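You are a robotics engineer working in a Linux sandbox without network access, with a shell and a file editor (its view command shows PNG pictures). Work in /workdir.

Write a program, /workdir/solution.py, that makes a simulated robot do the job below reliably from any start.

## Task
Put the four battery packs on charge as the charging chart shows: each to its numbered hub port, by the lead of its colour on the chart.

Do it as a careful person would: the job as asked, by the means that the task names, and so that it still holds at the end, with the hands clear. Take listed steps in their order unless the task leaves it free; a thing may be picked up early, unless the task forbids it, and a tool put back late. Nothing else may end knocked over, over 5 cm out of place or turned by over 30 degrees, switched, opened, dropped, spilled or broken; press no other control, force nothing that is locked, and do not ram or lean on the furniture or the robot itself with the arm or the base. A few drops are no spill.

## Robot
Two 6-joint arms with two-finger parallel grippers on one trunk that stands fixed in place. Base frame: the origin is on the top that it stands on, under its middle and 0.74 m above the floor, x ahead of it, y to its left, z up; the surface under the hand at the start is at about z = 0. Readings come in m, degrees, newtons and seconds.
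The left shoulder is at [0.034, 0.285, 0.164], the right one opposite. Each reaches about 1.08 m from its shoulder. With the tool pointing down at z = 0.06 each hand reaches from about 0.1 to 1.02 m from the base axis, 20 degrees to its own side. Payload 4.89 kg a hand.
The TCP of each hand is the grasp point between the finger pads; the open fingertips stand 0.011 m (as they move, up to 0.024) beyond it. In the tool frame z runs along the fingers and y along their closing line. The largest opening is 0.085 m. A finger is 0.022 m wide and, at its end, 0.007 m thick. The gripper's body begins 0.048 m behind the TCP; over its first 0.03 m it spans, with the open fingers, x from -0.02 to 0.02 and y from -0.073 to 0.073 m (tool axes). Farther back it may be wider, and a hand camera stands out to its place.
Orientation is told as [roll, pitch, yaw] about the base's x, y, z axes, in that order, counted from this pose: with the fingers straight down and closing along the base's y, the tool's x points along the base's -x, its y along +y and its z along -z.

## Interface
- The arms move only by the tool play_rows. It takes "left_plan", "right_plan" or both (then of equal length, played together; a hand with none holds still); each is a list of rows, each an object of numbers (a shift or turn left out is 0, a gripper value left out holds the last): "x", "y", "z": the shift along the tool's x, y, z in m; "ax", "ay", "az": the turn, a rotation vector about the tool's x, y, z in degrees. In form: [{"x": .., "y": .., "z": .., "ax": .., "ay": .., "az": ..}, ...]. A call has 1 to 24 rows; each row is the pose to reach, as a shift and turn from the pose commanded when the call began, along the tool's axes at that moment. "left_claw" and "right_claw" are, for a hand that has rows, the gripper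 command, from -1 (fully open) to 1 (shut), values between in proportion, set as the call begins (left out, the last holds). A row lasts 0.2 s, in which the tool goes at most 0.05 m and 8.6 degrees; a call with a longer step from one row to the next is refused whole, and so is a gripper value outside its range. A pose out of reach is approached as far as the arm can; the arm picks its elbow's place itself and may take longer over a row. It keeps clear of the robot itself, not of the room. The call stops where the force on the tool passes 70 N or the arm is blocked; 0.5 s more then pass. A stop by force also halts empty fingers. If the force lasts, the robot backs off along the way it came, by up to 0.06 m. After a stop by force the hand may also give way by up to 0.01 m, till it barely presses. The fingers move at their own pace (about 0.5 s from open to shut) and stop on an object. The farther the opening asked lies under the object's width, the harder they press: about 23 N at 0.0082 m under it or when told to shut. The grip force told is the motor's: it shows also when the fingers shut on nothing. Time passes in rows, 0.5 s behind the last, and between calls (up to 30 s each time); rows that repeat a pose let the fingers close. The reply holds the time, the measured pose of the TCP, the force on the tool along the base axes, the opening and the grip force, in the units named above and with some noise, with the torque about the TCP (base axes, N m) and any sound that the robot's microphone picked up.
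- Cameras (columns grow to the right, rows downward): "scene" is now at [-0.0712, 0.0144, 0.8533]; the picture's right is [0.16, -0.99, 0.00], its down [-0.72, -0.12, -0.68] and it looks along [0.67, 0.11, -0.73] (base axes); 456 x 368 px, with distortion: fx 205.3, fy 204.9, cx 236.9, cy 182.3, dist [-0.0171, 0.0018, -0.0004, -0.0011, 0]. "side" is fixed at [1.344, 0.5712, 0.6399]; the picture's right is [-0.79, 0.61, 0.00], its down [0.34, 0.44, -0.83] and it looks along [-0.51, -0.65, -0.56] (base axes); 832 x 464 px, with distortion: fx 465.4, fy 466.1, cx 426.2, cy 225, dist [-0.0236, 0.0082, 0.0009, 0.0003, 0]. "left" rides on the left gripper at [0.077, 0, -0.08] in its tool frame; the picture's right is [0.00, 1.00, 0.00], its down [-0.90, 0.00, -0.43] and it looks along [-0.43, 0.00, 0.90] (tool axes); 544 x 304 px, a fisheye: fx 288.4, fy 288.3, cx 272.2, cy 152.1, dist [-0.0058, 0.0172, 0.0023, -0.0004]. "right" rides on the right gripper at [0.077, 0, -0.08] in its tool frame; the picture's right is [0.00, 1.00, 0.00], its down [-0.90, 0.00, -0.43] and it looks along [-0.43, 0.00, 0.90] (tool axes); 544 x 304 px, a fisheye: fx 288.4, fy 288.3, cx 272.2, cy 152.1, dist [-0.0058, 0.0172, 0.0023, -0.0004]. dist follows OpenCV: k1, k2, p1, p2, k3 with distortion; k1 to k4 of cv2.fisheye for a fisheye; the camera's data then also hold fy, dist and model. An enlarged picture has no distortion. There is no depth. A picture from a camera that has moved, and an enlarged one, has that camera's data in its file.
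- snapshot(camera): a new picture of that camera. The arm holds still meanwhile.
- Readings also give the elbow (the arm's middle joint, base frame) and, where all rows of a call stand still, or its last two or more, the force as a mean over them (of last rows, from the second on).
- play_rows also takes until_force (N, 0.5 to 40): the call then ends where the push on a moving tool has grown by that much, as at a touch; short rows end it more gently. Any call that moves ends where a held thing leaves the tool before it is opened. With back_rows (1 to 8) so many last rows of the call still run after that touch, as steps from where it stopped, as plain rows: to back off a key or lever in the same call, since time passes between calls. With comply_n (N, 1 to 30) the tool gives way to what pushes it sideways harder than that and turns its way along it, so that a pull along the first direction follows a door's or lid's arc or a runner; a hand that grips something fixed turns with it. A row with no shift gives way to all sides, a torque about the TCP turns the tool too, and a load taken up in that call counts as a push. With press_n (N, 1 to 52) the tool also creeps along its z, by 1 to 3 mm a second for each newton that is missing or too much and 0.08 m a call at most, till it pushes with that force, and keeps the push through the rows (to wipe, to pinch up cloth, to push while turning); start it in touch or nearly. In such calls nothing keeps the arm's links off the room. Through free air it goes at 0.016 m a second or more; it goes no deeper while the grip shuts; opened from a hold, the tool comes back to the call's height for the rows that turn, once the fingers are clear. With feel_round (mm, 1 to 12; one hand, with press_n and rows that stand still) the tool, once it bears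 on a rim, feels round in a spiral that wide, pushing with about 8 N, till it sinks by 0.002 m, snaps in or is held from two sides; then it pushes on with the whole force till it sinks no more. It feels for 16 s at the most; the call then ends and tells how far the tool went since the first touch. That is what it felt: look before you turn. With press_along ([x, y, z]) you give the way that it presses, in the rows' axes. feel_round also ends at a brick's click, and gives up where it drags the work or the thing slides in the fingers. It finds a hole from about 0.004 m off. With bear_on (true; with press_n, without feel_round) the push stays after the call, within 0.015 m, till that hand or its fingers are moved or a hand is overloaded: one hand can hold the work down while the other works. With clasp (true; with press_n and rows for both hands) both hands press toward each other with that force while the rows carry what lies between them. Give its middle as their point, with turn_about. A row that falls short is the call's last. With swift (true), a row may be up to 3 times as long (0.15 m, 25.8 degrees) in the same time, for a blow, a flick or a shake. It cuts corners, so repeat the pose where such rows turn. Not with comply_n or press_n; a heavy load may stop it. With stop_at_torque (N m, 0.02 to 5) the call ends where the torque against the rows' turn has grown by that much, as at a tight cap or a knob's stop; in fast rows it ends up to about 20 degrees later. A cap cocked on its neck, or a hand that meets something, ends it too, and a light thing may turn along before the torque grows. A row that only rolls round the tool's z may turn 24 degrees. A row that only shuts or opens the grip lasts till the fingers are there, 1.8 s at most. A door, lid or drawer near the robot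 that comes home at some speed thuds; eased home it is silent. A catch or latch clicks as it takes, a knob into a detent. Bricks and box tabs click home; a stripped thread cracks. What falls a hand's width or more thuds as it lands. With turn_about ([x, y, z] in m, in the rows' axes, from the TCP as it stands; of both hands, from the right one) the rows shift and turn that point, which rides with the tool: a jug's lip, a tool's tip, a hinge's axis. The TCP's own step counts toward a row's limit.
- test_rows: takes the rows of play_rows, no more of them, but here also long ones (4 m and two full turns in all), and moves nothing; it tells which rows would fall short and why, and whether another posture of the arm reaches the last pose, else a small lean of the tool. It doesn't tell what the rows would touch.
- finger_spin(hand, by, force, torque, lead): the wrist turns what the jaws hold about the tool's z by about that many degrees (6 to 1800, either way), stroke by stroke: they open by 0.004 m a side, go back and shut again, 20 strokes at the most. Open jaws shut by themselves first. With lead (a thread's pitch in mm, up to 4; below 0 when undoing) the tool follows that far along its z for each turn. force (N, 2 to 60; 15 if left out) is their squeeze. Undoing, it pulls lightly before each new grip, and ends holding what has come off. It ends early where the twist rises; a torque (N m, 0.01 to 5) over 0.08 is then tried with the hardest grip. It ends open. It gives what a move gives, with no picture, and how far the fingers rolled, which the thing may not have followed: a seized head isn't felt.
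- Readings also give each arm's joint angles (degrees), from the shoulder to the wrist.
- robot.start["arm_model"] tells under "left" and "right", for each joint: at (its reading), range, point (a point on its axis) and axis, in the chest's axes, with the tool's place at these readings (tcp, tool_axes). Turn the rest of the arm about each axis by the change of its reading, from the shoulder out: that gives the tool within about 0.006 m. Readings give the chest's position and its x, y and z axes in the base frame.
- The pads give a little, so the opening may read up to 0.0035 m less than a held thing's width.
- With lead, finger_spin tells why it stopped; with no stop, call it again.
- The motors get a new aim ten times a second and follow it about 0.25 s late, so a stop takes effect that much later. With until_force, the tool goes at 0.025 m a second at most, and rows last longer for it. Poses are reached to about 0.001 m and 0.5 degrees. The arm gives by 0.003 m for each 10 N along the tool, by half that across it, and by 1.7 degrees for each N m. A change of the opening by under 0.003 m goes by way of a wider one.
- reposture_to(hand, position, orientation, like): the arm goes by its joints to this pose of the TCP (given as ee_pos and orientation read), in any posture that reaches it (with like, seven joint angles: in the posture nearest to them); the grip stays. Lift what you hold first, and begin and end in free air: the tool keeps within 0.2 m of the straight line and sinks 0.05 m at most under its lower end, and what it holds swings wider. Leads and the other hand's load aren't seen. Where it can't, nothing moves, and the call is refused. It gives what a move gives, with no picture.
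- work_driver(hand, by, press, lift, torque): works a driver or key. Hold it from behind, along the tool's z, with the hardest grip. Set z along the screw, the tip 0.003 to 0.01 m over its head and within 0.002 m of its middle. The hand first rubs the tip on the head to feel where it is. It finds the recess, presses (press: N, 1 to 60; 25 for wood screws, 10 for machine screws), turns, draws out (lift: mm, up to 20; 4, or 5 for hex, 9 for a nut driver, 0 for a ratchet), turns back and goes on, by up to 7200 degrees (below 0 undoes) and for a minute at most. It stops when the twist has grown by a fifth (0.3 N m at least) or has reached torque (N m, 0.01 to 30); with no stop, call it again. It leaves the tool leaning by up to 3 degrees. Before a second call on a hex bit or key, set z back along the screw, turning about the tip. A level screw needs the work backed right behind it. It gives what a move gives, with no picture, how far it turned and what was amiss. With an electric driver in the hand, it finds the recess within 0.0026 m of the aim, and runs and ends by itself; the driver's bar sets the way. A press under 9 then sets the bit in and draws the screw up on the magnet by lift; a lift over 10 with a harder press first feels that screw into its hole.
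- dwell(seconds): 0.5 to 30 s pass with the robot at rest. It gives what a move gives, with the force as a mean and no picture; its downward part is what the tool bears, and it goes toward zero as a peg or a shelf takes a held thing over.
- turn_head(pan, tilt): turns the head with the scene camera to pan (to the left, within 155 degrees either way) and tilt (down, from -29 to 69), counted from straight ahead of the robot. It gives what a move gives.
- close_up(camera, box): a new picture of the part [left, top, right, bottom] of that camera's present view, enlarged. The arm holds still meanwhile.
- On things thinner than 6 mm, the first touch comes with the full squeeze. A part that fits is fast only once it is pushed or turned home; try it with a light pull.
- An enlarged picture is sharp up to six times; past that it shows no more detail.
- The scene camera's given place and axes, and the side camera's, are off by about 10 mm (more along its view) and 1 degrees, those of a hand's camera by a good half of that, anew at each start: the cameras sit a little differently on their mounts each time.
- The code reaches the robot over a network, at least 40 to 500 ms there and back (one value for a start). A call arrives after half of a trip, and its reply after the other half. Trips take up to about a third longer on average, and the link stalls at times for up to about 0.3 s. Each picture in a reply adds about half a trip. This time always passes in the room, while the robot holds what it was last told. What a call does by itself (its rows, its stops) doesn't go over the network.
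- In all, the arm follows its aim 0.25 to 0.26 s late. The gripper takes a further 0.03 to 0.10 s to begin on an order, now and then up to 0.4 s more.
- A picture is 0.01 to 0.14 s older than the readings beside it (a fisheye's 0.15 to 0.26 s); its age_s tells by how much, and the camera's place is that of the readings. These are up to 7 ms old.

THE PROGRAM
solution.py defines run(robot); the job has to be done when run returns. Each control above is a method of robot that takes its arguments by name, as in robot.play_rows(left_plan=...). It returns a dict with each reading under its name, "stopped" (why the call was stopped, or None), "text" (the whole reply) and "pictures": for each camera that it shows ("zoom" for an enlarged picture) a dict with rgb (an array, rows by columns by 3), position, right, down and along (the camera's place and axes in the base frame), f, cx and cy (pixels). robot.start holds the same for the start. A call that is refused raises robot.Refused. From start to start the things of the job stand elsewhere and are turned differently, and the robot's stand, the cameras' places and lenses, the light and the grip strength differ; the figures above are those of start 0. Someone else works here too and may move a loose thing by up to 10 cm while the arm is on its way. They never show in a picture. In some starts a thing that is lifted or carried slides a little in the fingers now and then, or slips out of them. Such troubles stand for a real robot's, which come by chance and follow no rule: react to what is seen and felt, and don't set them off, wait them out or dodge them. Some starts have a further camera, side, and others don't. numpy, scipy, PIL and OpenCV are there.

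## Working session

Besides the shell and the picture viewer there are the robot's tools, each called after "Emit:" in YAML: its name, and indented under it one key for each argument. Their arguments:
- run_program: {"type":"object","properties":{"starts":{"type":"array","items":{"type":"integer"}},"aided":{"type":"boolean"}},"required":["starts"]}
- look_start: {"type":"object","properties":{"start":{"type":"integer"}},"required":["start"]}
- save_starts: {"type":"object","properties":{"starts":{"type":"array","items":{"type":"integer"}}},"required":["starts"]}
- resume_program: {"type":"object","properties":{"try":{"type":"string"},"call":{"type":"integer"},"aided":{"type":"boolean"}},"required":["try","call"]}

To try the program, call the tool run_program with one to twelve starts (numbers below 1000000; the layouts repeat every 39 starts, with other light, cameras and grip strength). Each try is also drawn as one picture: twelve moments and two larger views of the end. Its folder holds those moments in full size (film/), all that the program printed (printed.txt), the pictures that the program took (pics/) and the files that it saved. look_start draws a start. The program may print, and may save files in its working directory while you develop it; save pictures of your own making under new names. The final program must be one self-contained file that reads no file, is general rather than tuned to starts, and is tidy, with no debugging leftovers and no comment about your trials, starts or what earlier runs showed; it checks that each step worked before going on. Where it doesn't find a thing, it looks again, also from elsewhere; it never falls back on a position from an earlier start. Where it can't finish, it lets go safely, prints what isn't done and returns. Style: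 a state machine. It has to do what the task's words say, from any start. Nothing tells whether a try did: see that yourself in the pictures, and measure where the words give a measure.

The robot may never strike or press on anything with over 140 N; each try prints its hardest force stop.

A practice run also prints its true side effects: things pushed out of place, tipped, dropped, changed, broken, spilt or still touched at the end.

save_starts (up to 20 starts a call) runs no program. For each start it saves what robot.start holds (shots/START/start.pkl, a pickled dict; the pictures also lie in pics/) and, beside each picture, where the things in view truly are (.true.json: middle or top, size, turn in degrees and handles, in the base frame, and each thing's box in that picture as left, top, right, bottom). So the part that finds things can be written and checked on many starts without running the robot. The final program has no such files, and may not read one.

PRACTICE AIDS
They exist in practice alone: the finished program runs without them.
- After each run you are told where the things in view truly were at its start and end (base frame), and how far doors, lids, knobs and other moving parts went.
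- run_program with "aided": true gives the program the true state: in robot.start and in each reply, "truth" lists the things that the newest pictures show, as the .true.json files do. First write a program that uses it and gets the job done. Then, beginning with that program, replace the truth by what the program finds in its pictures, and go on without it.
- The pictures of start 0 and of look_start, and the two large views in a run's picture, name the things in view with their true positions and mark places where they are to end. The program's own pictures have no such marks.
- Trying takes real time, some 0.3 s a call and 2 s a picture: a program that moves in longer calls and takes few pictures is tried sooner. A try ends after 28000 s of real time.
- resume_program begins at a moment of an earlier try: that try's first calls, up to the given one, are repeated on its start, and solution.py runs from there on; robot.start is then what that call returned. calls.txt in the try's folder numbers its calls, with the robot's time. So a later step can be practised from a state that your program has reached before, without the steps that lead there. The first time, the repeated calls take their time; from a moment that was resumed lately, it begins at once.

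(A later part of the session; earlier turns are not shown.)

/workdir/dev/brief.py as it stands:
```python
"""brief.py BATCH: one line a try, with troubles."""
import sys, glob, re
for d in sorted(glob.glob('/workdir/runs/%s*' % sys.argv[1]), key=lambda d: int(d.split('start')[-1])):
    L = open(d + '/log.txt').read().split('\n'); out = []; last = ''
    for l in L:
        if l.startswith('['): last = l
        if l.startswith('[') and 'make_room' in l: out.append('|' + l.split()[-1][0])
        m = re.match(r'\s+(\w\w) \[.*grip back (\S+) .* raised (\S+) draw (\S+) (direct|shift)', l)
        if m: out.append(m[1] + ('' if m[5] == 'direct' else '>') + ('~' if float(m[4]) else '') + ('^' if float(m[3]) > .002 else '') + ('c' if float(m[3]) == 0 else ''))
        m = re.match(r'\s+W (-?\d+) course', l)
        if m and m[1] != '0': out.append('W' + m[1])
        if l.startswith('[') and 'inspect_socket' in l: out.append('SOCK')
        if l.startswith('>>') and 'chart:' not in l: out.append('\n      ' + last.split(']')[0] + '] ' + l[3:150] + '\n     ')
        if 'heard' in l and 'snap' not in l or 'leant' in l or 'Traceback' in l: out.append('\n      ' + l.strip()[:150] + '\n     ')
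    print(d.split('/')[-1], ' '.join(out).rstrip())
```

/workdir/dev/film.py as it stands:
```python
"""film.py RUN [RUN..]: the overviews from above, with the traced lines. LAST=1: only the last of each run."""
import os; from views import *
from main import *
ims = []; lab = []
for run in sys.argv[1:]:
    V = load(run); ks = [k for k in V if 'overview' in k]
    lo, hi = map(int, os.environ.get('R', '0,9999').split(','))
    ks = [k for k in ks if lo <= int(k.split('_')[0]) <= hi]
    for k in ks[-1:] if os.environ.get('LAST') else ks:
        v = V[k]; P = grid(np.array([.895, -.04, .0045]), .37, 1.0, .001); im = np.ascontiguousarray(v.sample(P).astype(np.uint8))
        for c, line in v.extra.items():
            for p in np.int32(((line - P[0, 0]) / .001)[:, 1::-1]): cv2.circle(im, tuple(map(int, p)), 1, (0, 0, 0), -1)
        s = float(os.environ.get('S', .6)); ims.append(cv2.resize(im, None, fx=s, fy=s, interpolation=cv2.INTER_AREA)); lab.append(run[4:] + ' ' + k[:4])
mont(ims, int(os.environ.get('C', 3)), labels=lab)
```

Emit:
run_program:
  starts: [9,14,24,31,38,3,6,30,35,23,28,33]
  aided: true

```text
start 9: the program ran to its end; ended at 782 s after 423 calls; force stops 0; side effects: none; picture: runs/019_start9/film.png
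truly, at the start (base frame, m): green lead middle [0.915, -0.224, 0.003]; large green plug middle [0.804, -0.157, 0.005], turned 79.0 degrees; small green plug middle [0.78, -0.279, 0.004], turned 79.0 degrees; red lead middle [1.024, -0.419, 0.001]; large red plug middle [0.969, -0.292, 0.005], turned 50.0 degrees; small red plug middle [0.89, -0.388, 0.004], turned 50.0 degrees; yellow lead middle [0.999, 0.334, 0.002]; large yellow plug middle [0.934, 0.212, 0.005], turned 125.0 degrees; small yellow plug middle [0.863, 0.313, 0.004], turned 125.0 degrees; blue lead middle [0.933, -0.094, 0.002]; large blue plug middle [0.794, -0.087, 0.005], turned 61.0 degrees; small blue plug middle [0.856, 0.021, 0.004], turned 61.0 degrees; battery pack middle [0.66, 0.26, 0.028], turned 90.0 degrees; battery pack middle [0.66, 0.15, 0.028], turned 90.0 degrees; battery pack middle [0.66, -0.25, 0.028], turned 90.0 degrees; battery pack middle [0.66, -0.36, 0.028], turned 90.0 degrees
truly, at the end (base frame, m): green lead middle [0.853, -0.224, 0.013]; large green plug middle [0.744, -0.104, 0.028], turned 90.0 degrees; small green plug middle [0.744, -0.36, 0.028], turned 90.0 degrees; red lead middle [0.86, -0.141, 0.016]; large red plug middle [0.744, -0.032, 0.029], turned 90.0 degrees; small red plug middle [0.744, -0.25, 0.028], turned 90.0 degrees; yellow lead middle [0.859, 0.045, 0.012]; large yellow plug middle [0.744, -0.068, 0.028], turned 90.0 degrees; small yellow plug middle [0.744, 0.151, 0.028], turned 90.0 degrees; blue lead middle [0.86, 0.147, 0.013]; large blue plug middle [0.744, 0.04, 0.028], turned 90.0 degrees; small blue plug middle [0.744, 0.259, 0.028], turned 90.0 degrees; battery pack middle [0.66, 0.26, 0.028], turned 90.0 degrees; battery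 pack middle [0.659, -0.25, 0.028], turned 90.0 degrees; battery pack middle [0.659, -0.36, 0.028], turned 90.0 degrees; battery pack middle [0.66, 0.15, 0.028], turned 90.0 degrees
truly, parts that move: brown snack box left back ear turns from 90 (shut) to 0 (open) degrees: 0 at the start, 0 to 0 on the way, 0 at the end; brown snack box left side turns from 90 (shut) to 0 (open) degrees: 0 at the start, 0 to 0 on the way, 0 at the end
chart: pack A by the green lead to port 2, pack B by the red lead to port 4, pack C by the yellow lead to port 3, pack D by the blue lead to port 6
all packs are on charge as the chart shows

start 14: the program ran to its end; ended at 1629 s after 986 calls; force stops 0; side effects: none; picture: runs/019_start14/film.png
truly, at the start (base frame, m): green lead middle [0.977, -0.077, 0.003]; large green plug middle [0.841, -0.049, 0.005], turned 104.0 degrees; small green plug middle [0.873, -0.168, 0.005], turned 109.0 degrees; red lead middle [0.922, -0.415, 0.002]; large red plug middle [0.797, -0.355, 0.005], turned 91.0 degrees; small red plug middle [0.8, -0.479, 0.004], turned 91.0 degrees; yellow lead middle [0.942, 0.328, 0.002]; large yellow plug middle [0.827, 0.252, 0.005], turned 97.0 degrees; small yellow plug middle [0.813, 0.375, 0.004], turned 97.0 degrees; blue lead middle [0.954, -0.101, 0.004]; large blue plug middle [0.818, -0.124, 0.005], turned 73.0 degrees; small blue plug middle [0.854, -0.004, 0.005], turned 72.0 degrees; battery pack middle [0.66, 0.26, 0.028], turned 90.0 degrees; battery pack middle [0.66, -0.25, 0.028], turned 90.0 degrees; battery pack middle [0.66, 0.15, 0.028], turned 90.0 degrees; charging chart middle [0.468, -0.033, 0.133], turned 90.0 degrees
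truly, at the end (base frame, m): green lead middle [0.869, -0.204, 0.008]; large green plug middle [0.828, -0.004, 0.007], turned 54.0 degrees; small green plug middle [0.744, -0.36, 0.028], turned 90.0 degrees; red lead middle [0.824, -0.114, 0.016]; large red plug middle [0.745, -0.031, 0.028], turned 92.0 degrees; small red plug middle [0.744, -0.249, 0.028], turned 90.0 degrees; yellow lead middle [0.821, 0.033, 0.017]; large yellow plug middle [0.744, -0.068, 0.028], turned 90.0 degrees; small yellow plug middle [0.744, 0.15, 0.028], turned 90.0 degrees; blue lead middle [0.829, 0.1, 0.013]; large blue plug middle [0.744, 0.04, 0.028], turned 90.0 degrees; small blue plug middle [0.744, 0.26, 0.028], turned 88.0 degrees; battery pack middle [0.66, 0.26, 0.028], turned 90.0 degrees; battery pack middle [0.66, -0.25, 0.028], turned 90.0 degrees; battery pack middle [0.659, -0.36, 0.028], turned 90.0 degrees; battery pack middle [0.66, 0.15, 0.028], turned 90.0 degrees
truly, parts that move: brown snack box left back ear turns from 90 (shut) to 0 (open) degrees: 0 at the start, 0 to 0 on the way, 0 at the end; brown snack box left side turns from 90 (shut) to 0 (open) degrees: 0 at the start, 0 to 0 on the way, 0 at the end
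chart: pack A by the green lead to port 2, pack B by the red lead to port 4, pack C by the yellow lead to port 3, pack D by the blue lead to port 6
grasp: the fingers came down on something at the large blue plug
grasp: the fingers came down on something at the large blue plug
grasp: the fingers came down on something at the large blue plug
inspect: the large green plug is not where it was seen
inspect: the large green plug is not where it was seen
inspect: the large green plug is not where it was seen
inspect: the large green plug is not where it was seen
inspect: the large green plug is not where it was seen
inspect: the large green plug is not where it was seen
inspect: the large green plug is not where it was seen
not done: the large green plug is not in port 2

start 24: the program ran to its end; ended at 754 s after 432 calls; force stops 0; side effects: none; picture: runs/019_start24/film.png
truly, at the start (base frame, m): green lead middle [0.957, -0.138, 0.002]; large green plug middle [0.82, -0.12, 0.005], turned 109.0 degrees; small green plug middle [0.861, -0.237, 0.004], turned 109.0 degrees; red lead middle [1.027, -0.425, 0.001]; large red plug middle [0.959, -0.304, 0.005], turned 56.0 degrees; small red plug middle [0.89, -0.408, 0.004], turned 56.0 degrees; yellow lead middle [0.982, 0.186, 0.002]; large yellow plug middle [0.886, 0.089, 0.005], turned 110.0 degrees; small yellow plug middle [0.845, 0.202, 0.004], turned 113.0 degrees; blue lead middle [0.931, 0.158, 0.003]; large blue plug middle [0.882, 0.038, 0.005], turned 122.0 degrees; small blue plug middle [0.784, 0.132, 0.004], turned 125.0 degrees; battery pack middle [0.66, 0.26, 0.028], turned 90.0 degrees; battery pack middle [0.66, 0.15, 0.028], turned 90.0 degrees; battery pack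 middle [0.66, -0.25, 0.028], turned 90.0 degrees; battery pack middle [0.66, -0.36, 0.028], turned 90.0 degrees
truly, at the end (base frame, m): green lead middle [0.854, -0.233, 0.012]; large green plug middle [0.744, -0.104, 0.028], turned 90.0 degrees; small green plug middle [0.744, -0.36, 0.028], turned 90.0 degrees; red lead middle [0.86, -0.145, 0.013]; large red plug middle [0.744, -0.032, 0.028], turned 90.0 degrees; small red plug middle [0.744, -0.25, 0.028], turned 90.0 degrees; yellow lead middle [0.86, 0.04, 0.014]; large yellow plug middle [0.744, -0.068, 0.028], turned 90.0 degrees; small yellow plug middle [0.744, 0.15, 0.028], turned 90.0 degrees; blue lead middle [0.859, 0.152, 0.012]; large blue plug middle [0.744, 0.04, 0.028], turned 90.0 degrees; small blue plug middle [0.744, 0.26, 0.028], turned 90.0 degrees; battery pack middle [0.659, -0.25, 0.028], turned 90.0 degrees; battery pack middle [0.66, 0.26, 0.028], turned 90.0 degrees; battery pack middle [0.659, -0.36, 0.028], turned 90.0 degrees; battery pack middle [0.66, 0.15, 0.028], turned 90.0 degrees
truly, parts that move: brown snack box left back ear turns from 90 (shut) to 0 (open) degrees: 0 at the start, 0 to 0 on the way, 0 at the end; brown snack box left side turns from 90 (shut) to 0 (open) degrees: 0 at the start, 0 to 0 on the way, 0 at the end; brown snack box left front ear turns from 90 (shut) to 0 (open) degrees: -0 at the start, -0 to -0 on the way, -0 at the end
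chart: pack A by the green lead to port 2, pack B by the red lead to port 4, pack C by the yellow lead to port 3, pack D by the blue lead to port 6
all packs are on charge as the chart shows

start 31: the program ran to its end; ended at 853 s after 423 calls; force stops 0; side effects: none; picture: runs/019_start31/film.png
truly, at the start (base frame, m): green lead middle [1.001, -0.101, 0.002]; large green plug middle [0.875, -0.044, 0.005], turned 92.0 degrees; small green plug middle [0.88, -0.168, 0.004], turned 92.0 degrees; red lead middle [0.932, -0.367, 0.002]; large red plug middle [0.806, -0.31, 0.005], turned 93.0 degrees; small red plug middle [0.812, -0.434, 0.004], turned 93.0 degrees; yellow lead middle [0.938, 0.168, 0.003]; large yellow plug middle [0.802, 0.195, 0.005], turned 52.0 degrees; small yellow plug middle [0.879, 0.292, 0.004], turned 52.0 degrees; blue lead middle [0.981, 0.063, 0.003]; large blue plug middle [0.859, -0.003, 0.005], turned 92.0 degrees; small blue plug middle [0.856, 0.12, 0.005], turned 93.0 degrees; charging chart middle [0.468, -0.027, 0.133], turned 90.0 degrees; battery pack middle [0.66, 0.15, 0.028], turned 90.0 degrees; battery pack middle [0.66, 0.26, 0.028], turned 90.0 degrees; battery pack middle [0.66, -0.36, 0.028], turned 90.0 degrees
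truly, at the end (base frame, m): green lead middle [0.852, -0.219, 0.012]; large green plug middle [0.744, -0.104, 0.028], turned 90.0 degrees; small green plug middle [0.744, -0.36, 0.028], turned 90.0 degrees; red lead middle [0.855, -0.161, 0.013]; large red plug middle [0.744, -0.032, 0.028], turned 90.0 degrees; small red plug middle [0.744, -0.251, 0.028], turned 90.0 degrees; yellow lead middle [0.814, 0.09, 0.025]; large yellow plug middle [0.746, -0.064, 0.028], turned 103.0 degrees; small yellow plug middle [0.744, 0.15, 0.028], turned 90.0 degrees; blue lead middle [0.802, 0.137, 0.02]; large blue plug middle [0.744, 0.04, 0.028], turned 90.0 degrees; small blue plug middle [0.744, 0.258, 0.028], turned 83.0 degrees; battery pack middle [0.66, -0.25, 0.028], turned 90.0 degrees; battery pack middle [0.66, 0.26, 0.028], turned 90.0 degrees; battery pack middle [0.659, -0.36, 0.028], turned 90.0 degrees; battery pack middle [0.66, 0.15, 0.028], turned 90.0 degrees
truly, parts that move: brown snack box left back ear turns from 90 (shut) to 0 (open) degrees: 0 at the start, 0 to 0 on the way, 0 at the end; brown snack box left side turns from 90 (shut) to 0 (open) degrees: 0 at the start, 0 to 0 on the way, 0 at the end
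chart: pack A by the green lead to port 2, pack B by the red lead to port 4, pack C by the yellow lead to port 3, pack D by the blue lead to port 6
all packs are on charge as the chart shows

start 38: the program ran to its end; ended at 815 s after 405 calls; force stops 0; side effects: none; picture: runs/019_start38/film.png
truly, at the start (base frame, m): green lead middle [0.957, -0.077, 0.002]; large green plug middle [0.82, -0.054, 0.005], turned 107.0 degrees; small green plug middle [0.857, -0.172, 0.004], turned 107.0 degrees; red lead middle [0.883, -0.483, 0.002]; large red plug middle [0.793, -0.377, 0.005], turned 67.0 degrees; small red plug middle [0.745, -0.491, 0.004], turned 67.0 degrees; yellow lead middle [0.94, 0.294, 0.002]; large yellow plug middle [0.838, 0.2, 0.005], turned 106.0 degrees; small yellow plug middle [0.804, 0.32, 0.004], turned 106.0 degrees; blue lead middle [0.975, 0.1, 0.002]; large blue plug middle [0.899, -0.016, 0.005], turned 120.0 degrees; small blue plug middle [0.837, 0.092, 0.004], turned 120.0 degrees; battery pack middle [0.66, -0.36, 0.028], turned 90.0 degrees; battery pack middle [0.66, -0.25, 0.028], turned 90.0 degrees; charging chart middle [0.469, -0.014, 0.133], turned 91.0 degrees; battery pack middle [0.66, 0.15, 0.028], turned 90.0 degrees
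truly, at the end (base frame, m): green lead middle [0.854, -0.231, 0.012]; large green plug middle [0.744, -0.104, 0.028], turned 90.0 degrees; small green plug middle [0.744, -0.36, 0.028], turned 90.0 degrees; red lead middle [0.859, -0.136, 0.013]; large red plug middle [0.744, -0.032, 0.028], turned 90.0 degrees; small red plug middle [0.744, -0.25, 0.028], turned 90.0 degrees; yellow lead middle [0.857, 0.058, 0.015]; large yellow plug middle [0.744, -0.068, 0.028], turned 90.0 degrees; small yellow plug middle [0.744, 0.15, 0.028], turned 90.0 degrees; blue lead middle [0.854, 0.128, 0.012]; large blue plug middle [0.744, 0.04, 0.028], turned 90.0 degrees; small blue plug middle [0.744, 0.26, 0.028], turned 90.0 degrees; battery pack middle [0.659, -0.25, 0.028], turned 90.0 degrees; battery pack middle [0.66, 0.26, 0.028], turned 90.0 degrees; battery pack middle [0.659, -0.36, 0.028], turned 90.0 degrees; battery pack middle [0.66, 0.15, 0.028], turned 90.0 degrees
truly, parts that move: brown snack box left back ear turns from 90 (shut) to 0 (open) degrees: 0 at the start, 0 to 0 on the way, 0 at the end; brown snack box left side turns from 90 (shut) to 0 (open) degrees: 0 at the start, 0 to 0 on the way, 0 at the end
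chart: pack A by the green lead to port 2, pack B by the red lead to port 4, pack C by the yellow lead to port 3, pack D by the blue lead to port 6
all packs are on charge as the chart shows

start 3: the program ran to its end; ended at 664 s after 357 calls; force stops 0; side effects: none; picture: runs/019_start3/film.png
truly, at the start (base frame, m): green lead middle [0.95, -0.226, 0.003]; large green plug middle [0.872, -0.114, 0.005], turned 59.0 degrees; small green plug middle [0.813, -0.22, 0.004], turned 62.0 degrees; red lead middle [0.902, -0.339, 0.003]; large red plug middle [0.781, -0.272, 0.005], turned 84.0 degrees; small red plug middle [0.776, -0.394, 0.004], turned 85.0 degrees; yellow lead middle [0.972, 0.249, 0.002]; large yellow plug middle [0.834, 0.249, 0.005], turned 63.0 degrees; small yellow plug middle [0.89, 0.359, 0.004], turned 63.0 degrees; blue lead middle [0.924, -0.029, 0.002]; large blue plug middle [0.786, -0.033, 0.005], turned 65.0 degrees; small blue plug middle [0.839, 0.079, 0.004], turned 65.0 degrees; battery pack middle [0.66, -0.36, 0.028], turned 90.0 degrees; battery pack middle [0.66, -0.25, 0.028], turned 90.0 degrees; charging chart middle [0.469, -0.01, 0.133], turned 92.0 degrees; battery pack middle [0.66, 0.15, 0.028], turned 90.0 degrees
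truly, at the end (base frame, m): green lead middle [0.856, -0.226, 0.011]; large green plug middle [0.744, -0.104, 0.028], turned 90.0 degrees; small green plug middle [0.745, -0.358, 0.027], turned 95.0 degrees; red lead middle [0.86, -0.14, 0.013]; large red plug middle [0.744, -0.032, 0.028], turned 90.0 degrees; small red plug middle [0.745, -0.25, 0.028], turned 90.0 degrees; yellow lead middle [0.86, 0.041, 0.014]; large yellow plug middle [0.744, -0.068, 0.028], turned 90.0 degrees; small yellow plug middle [0.744, 0.15, 0.028], turned 90.0 degrees; blue lead middle [0.859, 0.148, 0.012]; large blue plug middle [0.744, 0.04, 0.028], turned 90.0 degrees; small blue plug middle [0.744, 0.26, 0.028], turned 90.0 degrees; battery pack middle [0.66, 0.26, 0.028], turned 90.0 degrees; battery pack middle [0.659, -0.25, 0.028], turned 90.0 degrees; battery pack middle [0.659, -0.36, 0.028], turned 90.0 degrees; battery pack middle [0.66, 0.15, 0.028], turned 90.0 degrees
truly, parts that move: brown snack box left back ear turns from 90 (shut) to 0 (open) degrees: 0 at the start, 0 to 0 on the way, 0 at the end; brown snack box left side turns from 90 (shut) to 0 (open) degrees: 0 at the start, 0 to 0 on the way, 0 at the end
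chart: pack A by the green lead to port 2, pack B by the red lead to port 4, pack C by the yellow lead to port 3, pack D by the blue lead to port 6
all packs are on charge as the chart shows

start 6: the program ran to its end; ended at 598 s after 394 calls; force stops 0; side effects: none; picture: runs/019_start6/film.png
truly, at the start (base frame, m): green lead middle [0.917, -0.129, 0.002]; large green plug middle [0.796, -0.062, 0.005], turned 88.0 degrees; small green plug middle [0.791, -0.186, 0.004], turned 88.0 degrees; red lead middle [0.997, -0.319, 0.002]; large red plug middle [0.859, -0.305, 0.005], turned 111.0 degrees; small red plug middle [0.904, -0.421, 0.004], turned 111.0 degrees; yellow lead middle [0.99, 0.184, 0.002]; large yellow plug middle [0.882, 0.099, 0.005], turned 106.0 degrees; small yellow plug middle [0.857, 0.219, 0.004], turned 102.0 degrees; blue lead middle [0.919, 0.16, 0.003]; large blue plug middle [0.835, 0.063, 0.005], turned 107.0 degrees; small blue plug middle [0.771, 0.179, 0.004], turned 102.0 degrees; battery pack middle [0.66, 0.15, 0.028], turned 90.0 degrees; battery pack middle [0.66, 0.26, 0.028], turned 90.0 degrees; battery pack middle [0.66, -0.36, 0.028], turned 90.0 degrees; battery pack middle [0.66, -0.25, 0.028], turned 90.0 degrees
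truly, at the end (base frame, m): green lead middle [0.854, -0.231, 0.012]; large green plug middle [0.744, -0.104, 0.028], turned 90.0 degrees; small green plug middle [0.745, -0.36, 0.028], turned 90.0 degrees; red lead middle [0.86, -0.14, 0.013]; large red plug middle [0.744, -0.032, 0.028], turned 90.0 degrees; small red plug middle [0.744, -0.251, 0.028], turned 90.0 degrees; yellow lead middle [0.856, 0.059, 0.016]; large yellow plug middle [0.744, -0.068, 0.028], turned 90.0 degrees; small yellow plug middle [0.744, 0.15, 0.028], turned 90.0 degrees; blue lead middle [0.854, 0.13, 0.011]; large blue plug middle [0.744, 0.04, 0.028], turned 90.0 degrees; small blue plug middle [0.744, 0.26, 0.028], turned 90.0 degrees; battery pack middle [0.66, 0.26, 0.028], turned 90.0 degrees; battery pack middle [0.66, -0.25, 0.028], turned 90.0 degrees; charging chart middle [0.47, -0.075, 0.133], turned 92.0 degrees; battery pack middle [0.66, -0.36, 0.028], turned 90.0 degrees
truly, parts that move: brown snack box left back ear turns from 90 (shut) to 0 (open) degrees: 0 at the start, 0 to 0 on the way, 0 at the end; brown snack box left side turns from 90 (shut) to 0 (open) degrees: 0 at the start, 0 to 0 on the way, 0 at the end
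chart: pack A by the green lead to port 2, pack B by the red lead to port 4, pack C by the yellow lead to port 3, pack D by the blue lead to port 6
grasp: the fingers came down on something at the small blue plug
all packs are on charge as the chart shows

start 30: the program ran to its end; ended at 823 s after 585 calls; force stops 0; side effects: none; picture: runs/019_start30/film.png
truly, at the start (base frame, m): green lead middle [0.94, -0.049, 0.002]; large green plug middle [0.802, -0.059, 0.005], turned 121.0 degrees; small green plug middle [0.866, -0.165, 0.004], turned 121.0 degrees; red lead middle [1.049, -0.27, -0.002]; large red plug middle [0.912, -0.258, 0.005], turned 112.0 degrees; small red plug middle [0.958, -0.373, 0.004], turned 112.0 degrees; yellow lead middle [0.91, 0.284, 0.003]; large yellow plug middle [0.774, 0.264, 0.005], turned 75.0 degrees; small yellow plug middle [0.812, 0.382, 0.004], turned 71.0 degrees; blue lead middle [0.921, 0.152, 0.003]; large blue plug middle [0.799, 0.073, 0.005], turned 99.0 degrees; small blue plug middle [0.802, 0.195, 0.004], turned 103.0 degrees; battery pack middle [0.66, -0.36, 0.028], turned 90.0 degrees; battery pack middle [0.66, -0.25, 0.028], turned 90.0 degrees; charging chart middle [0.461, -0.05, 0.133], turned 90.0 degrees; battery pack middle [0.66, 0.15, 0.028], turned 90.0 degrees
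truly, at the end (base frame, m): green lead middle [0.854, -0.231, 0.014]; large green plug middle [0.744, -0.104, 0.028], turned 90.0 degrees; small green plug middle [0.744, -0.361, 0.028], turned 90.0 degrees; red lead middle [0.859, -0.147, 0.011]; large red plug middle [0.744, -0.032, 0.028], turned 90.0 degrees; small red plug middle [0.744, -0.25, 0.028], turned 90.0 degrees; yellow lead middle [0.853, 0.063, 0.013]; large yellow plug middle [0.744, -0.068, 0.028], turned 90.0 degrees; small yellow plug middle [0.744, 0.15, 0.028], turned 90.0 degrees; blue lead middle [0.858, 0.001, 0.008]; large blue plug middle [0.744, 0.04, 0.028], turned 90.0 degrees; small blue plug middle [0.75, 0.026, 0.004], turned 61.0 degrees; battery pack middle [0.66, 0.26, 0.028], turned 90.0 degrees; battery pack middle [0.659, -0.25, 0.028], turned 90.0 degrees; battery pack middle [0.659, -0.36, 0.028], turned 90.0 degrees; charging chart middle [0.461, -0.05, 0.133], turned 90.0 degrees
truly, parts that move: brown snack box left back ear turns from 90 (shut) to 0 (open) degrees: 0 at the start, 0 to 0 on the way, 0 at the end; brown snack box left side turns from 90 (shut) to 0 (open) degrees: 0 at the start, 0 to 0 on the way, 0 at the end
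chart: pack A by the green lead to port 2, pack B by the red lead to port 4, pack C by the yellow lead to port 3, pack D by the blue lead to port 6
inspect: the small blue plug is not where it was seen
inspect: the small blue plug is not where it was seen
inspect: the small blue plug is not where it was seen
inspect: the small blue plug is not where it was seen
inspect: the small blue plug is not where it was seen
inspect: the small blue plug is not where it was seen
inspect: the small blue plug is not where it was seen
inspect: the small blue plug is not where it was seen
inspect: the small blue plug is not where it was seen
not done: the small blue plug is not in pack D

start 35: the program ran to its end; ended at 604 s after 378 calls; force stops 0; side effects: none; picture: runs/019_start35/film.png
truly, at the start (base frame, m): green lead middle [0.935, -0.202, 0.002]; large green plug middle [0.81, -0.134, 0.005], turned 85.0 degrees; small green plug middle [0.814, -0.254, 0.004], turned 88.0 degrees; red lead middle [0.996, -0.314, 0.003]; large red plug middle [0.878, -0.293, 0.005], turned 113.0 degrees; small red plug middle [0.881, -0.414, 0.004], turned 116.0 degrees; yellow lead middle [0.958, 0.252, 0.002]; large yellow plug middle [0.822, 0.23, 0.005], turned 72.0 degrees; small yellow plug middle [0.86, 0.348, 0.004], turned 72.0 degrees; blue lead middle [0.926, 0.054, 0.002]; large blue plug middle [0.865, -0.071, 0.005], turned 127.0 degrees; small blue plug middle [0.79, 0.029, 0.004], turned 127.0 degrees; battery pack middle [0.66, -0.25, 0.028], turned 90.0 degrees; battery pack middle [0.66, -0.36, 0.028], turned 90.0 degrees; charging chart middle [0.468, -0.037, 0.133], turned 90.0 degrees; battery pack middle [0.66, 0.15, 0.028],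 turned 90.0 degrees
truly, at the end (base frame, m): green lead middle [0.852, -0.22, 0.013]; large green plug middle [0.744, -0.104, 0.028], turned 90.0 degrees; small green plug middle [0.744, -0.36, 0.028], turned 90.0 degrees; red lead middle [0.856, -0.148, 0.016]; large red plug middle [0.744, -0.032, 0.028], turned 90.0 degrees; small red plug middle [0.744, -0.25, 0.028], turned 90.0 degrees; yellow lead middle [0.821, 0.064, 0.018]; large yellow plug middle [0.744, -0.068, 0.028], turned 90.0 degrees; small yellow plug middle [0.744, 0.151, 0.028], turned 91.0 degrees; blue lead middle [0.845, 0.119, 0.017]; large blue plug middle [0.744, 0.04, 0.028], turned 90.0 degrees; small blue plug middle [0.744, 0.26, 0.028], turned 90.0 degrees; battery pack middle [0.659, -0.25, 0.028], turned 90.0 degrees; battery pack middle [0.66, 0.26, 0.028], turned 90.0 degrees; battery pack middle [0.659, -0.36, 0.028], turned 90.0 degrees; battery pack middle [0.66, 0.15, 0.028], turned 90.0 degrees
truly, parts that move: brown snack box left back ear turns from 90 (shut) to 0 (open) degrees: 0 at the start, 0 to 0 on the way, 0 at the end; brown snack box left side turns from 90 (shut) to 0 (open) degrees: 0 at the start, 0 to 0 on the way, 0 at the end; brown snack box left front ear turns from 90 (shut) to 0 (open) degrees: -0 at the start, -0 to -0 on the way, -0 at the end
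chart: pack A by the green lead to port 2, pack B by the red lead to port 4, pack C by the yellow lead to port 3, pack D by the blue lead to port 6
all packs are on charge as the chart shows

start 23: the program ran to its end; ended at 573 s after 362 calls; force stops 0; side effects: none; picture: runs/019_start23/film.png
truly, at the start (base frame, m): green lead middle [0.962, -0.033, 0.004]; large green plug middle [0.824, -0.049, 0.005], turned 124.0 degrees; small green plug middle [0.893, -0.152, 0.004], turned 123.0 degrees; red lead middle [0.933, -0.318, 0.002]; large red plug middle [0.795, -0.314, 0.005], turned 115.0 degrees; small red plug middle [0.848, -0.426, 0.004], turned 115.0 degrees; yellow lead middle [1.031, 0.186, 0.0]; large yellow plug middle [0.893, 0.185, 0.005], turned 64.0 degrees; small yellow plug middle [0.948, 0.296, 0.004], turned 64.0 degrees; blue lead middle [0.922, 0.031, 0.002]; large blue plug middle [0.787, 0.014, 0.005], turned 70.0 degrees; small blue plug middle [0.826, 0.132, 0.004], turned 72.0 degrees; battery pack middle [0.66, 0.15, 0.028], turned 90.0 degrees; charging chart middle [0.468, -0.046, 0.133], turned 90.0 degrees; battery pack middle [0.66, 0.26, 0.028], turned 90.0 degrees; battery pack middle [0.66, -0.25, 0.028], turned 90.0 degrees
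truly, at the end (base frame, m): green lead middle [0.853, -0.22, 0.013]; large green plug middle [0.744, -0.104, 0.028], turned 90.0 degrees; small green plug middle [0.744, -0.36, 0.028], turned 90.0 degrees; red lead middle [0.855, -0.16, 0.014]; large red plug middle [0.744, -0.032, 0.028], turned 90.0 degrees; small red plug middle [0.744, -0.25, 0.028], turned 90.0 degrees; yellow lead middle [0.86, 0.04, 0.014]; large yellow plug middle [0.744, -0.068, 0.028], turned 90.0 degrees; small yellow plug middle [0.744, 0.149, 0.028], turned 90.0 degrees; blue lead middle [0.859, 0.148, 0.012]; large blue plug middle [0.744, 0.04, 0.028], turned 90.0 degrees; small blue plug middle [0.744, 0.26, 0.028], turned 90.0 degrees; battery pack middle [0.66, 0.26, 0.028], turned 90.0 degrees; battery pack middle [0.659, -0.25, 0.028], turned 90.0 degrees; battery pack middle [0.66, -0.36, 0.028], turned 90.0 degrees; charging chart middle [0.468, -0.046, 0.133], turned 90.0 degrees
truly, parts that move: brown snack box left back ear turns from 90 (shut) to 0 (open) degrees: 0 at the start, 0 to 0 on the way, 0 at the end; brown snack box left side turns from 90 (shut) to 0 (open) degrees: 0 at the start, 0 to 0 on the way, 0 at the end
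chart: pack A by the green lead to port 2, pack B by the red lead to port 4, pack C by the yellow lead to port 3, pack D by the blue lead to port 6
all packs are on charge as the chart shows

start 28: the program ran to its end; ended at 933 s after 483 calls; force stops 0; side effects: none; picture: runs/019_start28/film.png
truly, at the start (base frame, m): green lead middle [0.969, -0.127, 0.003]; large green plug middle [0.835, -0.093, 0.005], turned 104.0 degrees; small green plug middle [0.86, -0.212, 0.004], turned 106.0 degrees; red lead middle [0.956, -0.409, 0.002]; large red plug middle [0.838, -0.336, 0.005], turned 85.0 degrees; small red plug middle [0.828, -0.46, 0.004], turned 85.0 degrees; yellow lead middle [0.933, 0.274, 0.002]; large yellow plug middle [0.847, 0.165, 0.005], turned 115.0 degrees; small yellow plug middle [0.796, 0.278, 0.004], turned 115.0 degrees; blue lead middle [0.911, -0.018, 0.003]; large blue plug middle [0.777, -0.036, 0.005], turned 74.0 degrees; small blue plug middle [0.812, 0.082, 0.004], turned 71.0 degrees; battery pack middle [0.66, 0.21, 0.028], turned 90.0 degrees; battery pack middle [0.66, 0.1, 0.028], turned 90.0 degrees; charging chart middle [0.479, -0.065, 0.133], turned 90.0 degrees; battery pack middle [0.66, -0.3, 0.028], turned 90.0 degrees
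truly, at the end (base frame, m): green lead middle [0.809, -0.232, 0.012]; large green plug middle [0.744, -0.154, 0.028], turned 91.0 degrees; small green plug middle [0.744, -0.41, 0.028], turned 90.0 degrees; red lead middle [0.861, -0.192, 0.012]; large red plug middle [0.744, -0.082, 0.028], turned 90.0 degrees; small red plug middle [0.746, -0.3, 0.026], turned 92.0 degrees; yellow lead middle [0.859, -0.009, 0.012]; large yellow plug middle [0.744, -0.118, 0.028], turned 90.0 degrees; small yellow plug middle [0.744, 0.1, 0.028], turned 90.0 degrees; blue lead middle [0.797, 0.033, 0.021]; large blue plug middle [0.744, -0.011, 0.028], turned 90.0 degrees; small blue plug middle [0.744, 0.21, 0.028], turned 89.0 degrees; battery pack middle [0.66, -0.3, 0.028], turned 90.0 degrees; charging chart middle [0.479, -0.065, 0.133], turned 90.0 degrees; battery pack middle [0.66, 0.21, 0.028], turned 90.0 degrees; battery pack middle [0.659, -0.41, 0.028], turned 90.0 degrees
truly, parts that move: brown snack box left back ear turns from 90 (shut) to 0 (open) degrees: 0 at the start, 0 to 0 on the way, 0 at the end; brown snack box left side turns from 90 (shut) to 0 (open) degrees: 0 at the start, 0 to 0 on the way, 0 at the end; brown snack box left front ear turns from 90 (shut) to 0 (open) degrees: -0 at the start, -0 to -0 on the way, -0 at the end
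chart: pack A by the green lead to port 2, pack B by the red lead to port 4, pack C by the yellow lead to port 3, pack D by the blue lead to port 6
grasp: the fingers do not hold the large red plug (gap 0.0 mm)
all packs are on charge as the chart shows

start 33: the program ran to its end; ended at 1389 s after 674 calls; force stops 0; side effects: none; picture: runs/019_start33/film.png
truly, at the start (base frame, m): green lead middle [0.955, -0.034, 0.003]; large green plug middle [0.817, -0.07, 0.005], turned 129.0 degrees; small green plug middle [0.903, -0.155, 0.004], turned 127.0 degrees; red lead middle [0.957, -0.354, 0.002]; large red plug middle [0.834, -0.29, 0.005], turned 89.0 degrees; small red plug middle [0.833, -0.414, 0.004], turned 89.0 degrees; yellow lead middle [0.926, 0.242, 0.002]; large yellow plug middle [0.791, 0.213, 0.005], turned 76.0 degrees; small yellow plug middle [0.822, 0.333, 0.004], turned 76.0 degrees; blue lead middle [0.927, 0.038, 0.003]; large blue plug middle [0.788, 0.057, 0.005], turned 56.0 degrees; small blue plug middle [0.861, 0.157, 0.004], turned 57.0 degrees; battery pack middle [0.66, 0.26, 0.028], turned 90.0 degrees; battery pack middle [0.66, 0.15, 0.028], turned 90.0 degrees; charging chart middle [0.468, -0.009, 0.133], turned 91.0 degrees; battery pack middle [0.66, -0.25, 0.028], turned 90.0 degrees
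truly, at the end (base frame, m): green lead middle [0.847, -0.207, 0.015]; large green plug middle [0.746, -0.105, 0.027], turned 87.0 degrees; small green plug middle [0.744, -0.36, 0.028], turned 91.0 degrees; red lead middle [0.856, -0.158, 0.013]; large red plug middle [0.744, -0.032, 0.028], turned 90.0 degrees; small red plug middle [0.744, -0.25, 0.028], turned 90.0 degrees; yellow lead middle [0.856, 0.058, 0.013]; large yellow plug middle [0.744, -0.068, 0.028], turned 90.0 degrees; small yellow plug middle [0.744, 0.15, 0.028], turned 90.0 degrees; blue lead middle [0.854, 0.128, 0.012]; large blue plug middle [0.744, 0.04, 0.028], turned 90.0 degrees; small blue plug middle [0.744, 0.26, 0.028], turned 90.0 degrees; battery pack middle [0.66, -0.25, 0.028], turned 90.0 degrees; battery pack middle [0.66, 0.26, 0.028], turned 90.0 degrees; battery pack middle [0.66, -0.36, 0.028], turned 90.0 degrees; battery pack middle [0.66, 0.15, 0.028], turned 90.0 degrees
truly, parts that move: brown snack box left back ear turns from 90 (shut) to 0 (open) degrees: 0 at the start, 0 to 0 on the way, 0 at the end; brown snack box left side turns from 90 (shut) to 0 (open) degrees: 0 at the start, 0 to 0 on the way, 0 at the end; brown snack box left front ear turns from 90 (shut) to 0 (open) degrees: -0 at the start, -0 to -0 on the way, -0 at the end
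chart: pack A by the green lead to port 2, pack B by the red lead to port 4, pack C by the yellow lead to port 3, pack D by the blue lead to port 6
all packs are on charge as the chart shows
```

```bash
cd /workdir; export OMP_NUM_THREADS=1 OPENBLAS_NUM_THREADS=1; python dev/brief.py 019 | grep -v '^\s*$' | grep -v "all packs\|not where" | cut -c1-220; grep -c tight runs/019*/log.txt | tr '\n' ' '; LAST=1 S=.5 C=3 python dev/film.py $(ls runs | grep ^019)
```

```text
019_start3 |r bL gL gS rL rS 
      ! 214 play_rows  ['heard: pop']
      |l yL bS yS 
019_start6 |r gL rL gS rS |l bL yS yL bS 
      [309 t=480] grasp: the fingers came down on something at the small blue plug
      bS SOCK yS 
      ! 360 play_rows  ['heard: pop']
019_start9 |r |l yL> bL yS yL bS |r gL rL> gS rL rS 
019_start14 |r gL> rS |l yS yL bS>~c bS |r bL>^ 
      [372 t=665] grasp: the fingers came down on something at the large blue plug
      bL>^ 
      [404 t=732] grasp: the fingers came down on something at the large blue plug
      bL>^ 
      [436 t=789] grasp: the fingers came down on something at the large blue plug
      bL>^ 
      ! 475 play_rows  ['heard: pop']
      gL> bL> rL gS>~c bL gS 
      |l bS>c bS |r 
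      [967 t=1593] not done: the large green plug is not in port 2
019_start23 |r gL gS bL rL rS |l yL bS yS 
019_start24 |r rL> bL> gL gS rL rS |l bS yL bL>~c yS bL 
019_start28 |r bL gL gS rS |l yL bS yS |r rL>~^ 
      [360 t=699] grasp: the fingers do not hold the large red plug (gap 0.0 mm)
      rL>~c rL>~^ rL 
019_start30 |r gL rS rL bL gS |l yL yS 
      |r 
      [565 t=787] not done: the small blue plug is not in pack D
019_start31 |r gL> gL gS rL rS |l bL> bL yL bS>~c bS yS 
019_start33 |r bL> gL> bL rS |l bS gL yL yS |r gS rL> rL> rL>^ rL>~^ 
      ! 487 play_rows  ['heard: pop']
      rS>~c rS rL>~c rL> rL> rL 
019_start35 |r gS |l yS yL bS |r bL rL rS gL 
019_start38 |r gL bL> bL rL rS> gS rS |l bS yL yS 
runs/019_start14/log.txt:0 runs/019_start23/log.txt:0 runs/019_start24/log.txt:0 runs/019_start28/log.txt:0 runs/019_start3/log.txt:0 runs/019_start30/log.txt:0 runs/019_start31/log.txt:1 runs/019_start33/log.txt:0 runs/019_start35/log.txt:0 runs/019_start38/log.txt:0 runs/019_start6/log.txt:0 runs/019_start9/log.txt:0 
```

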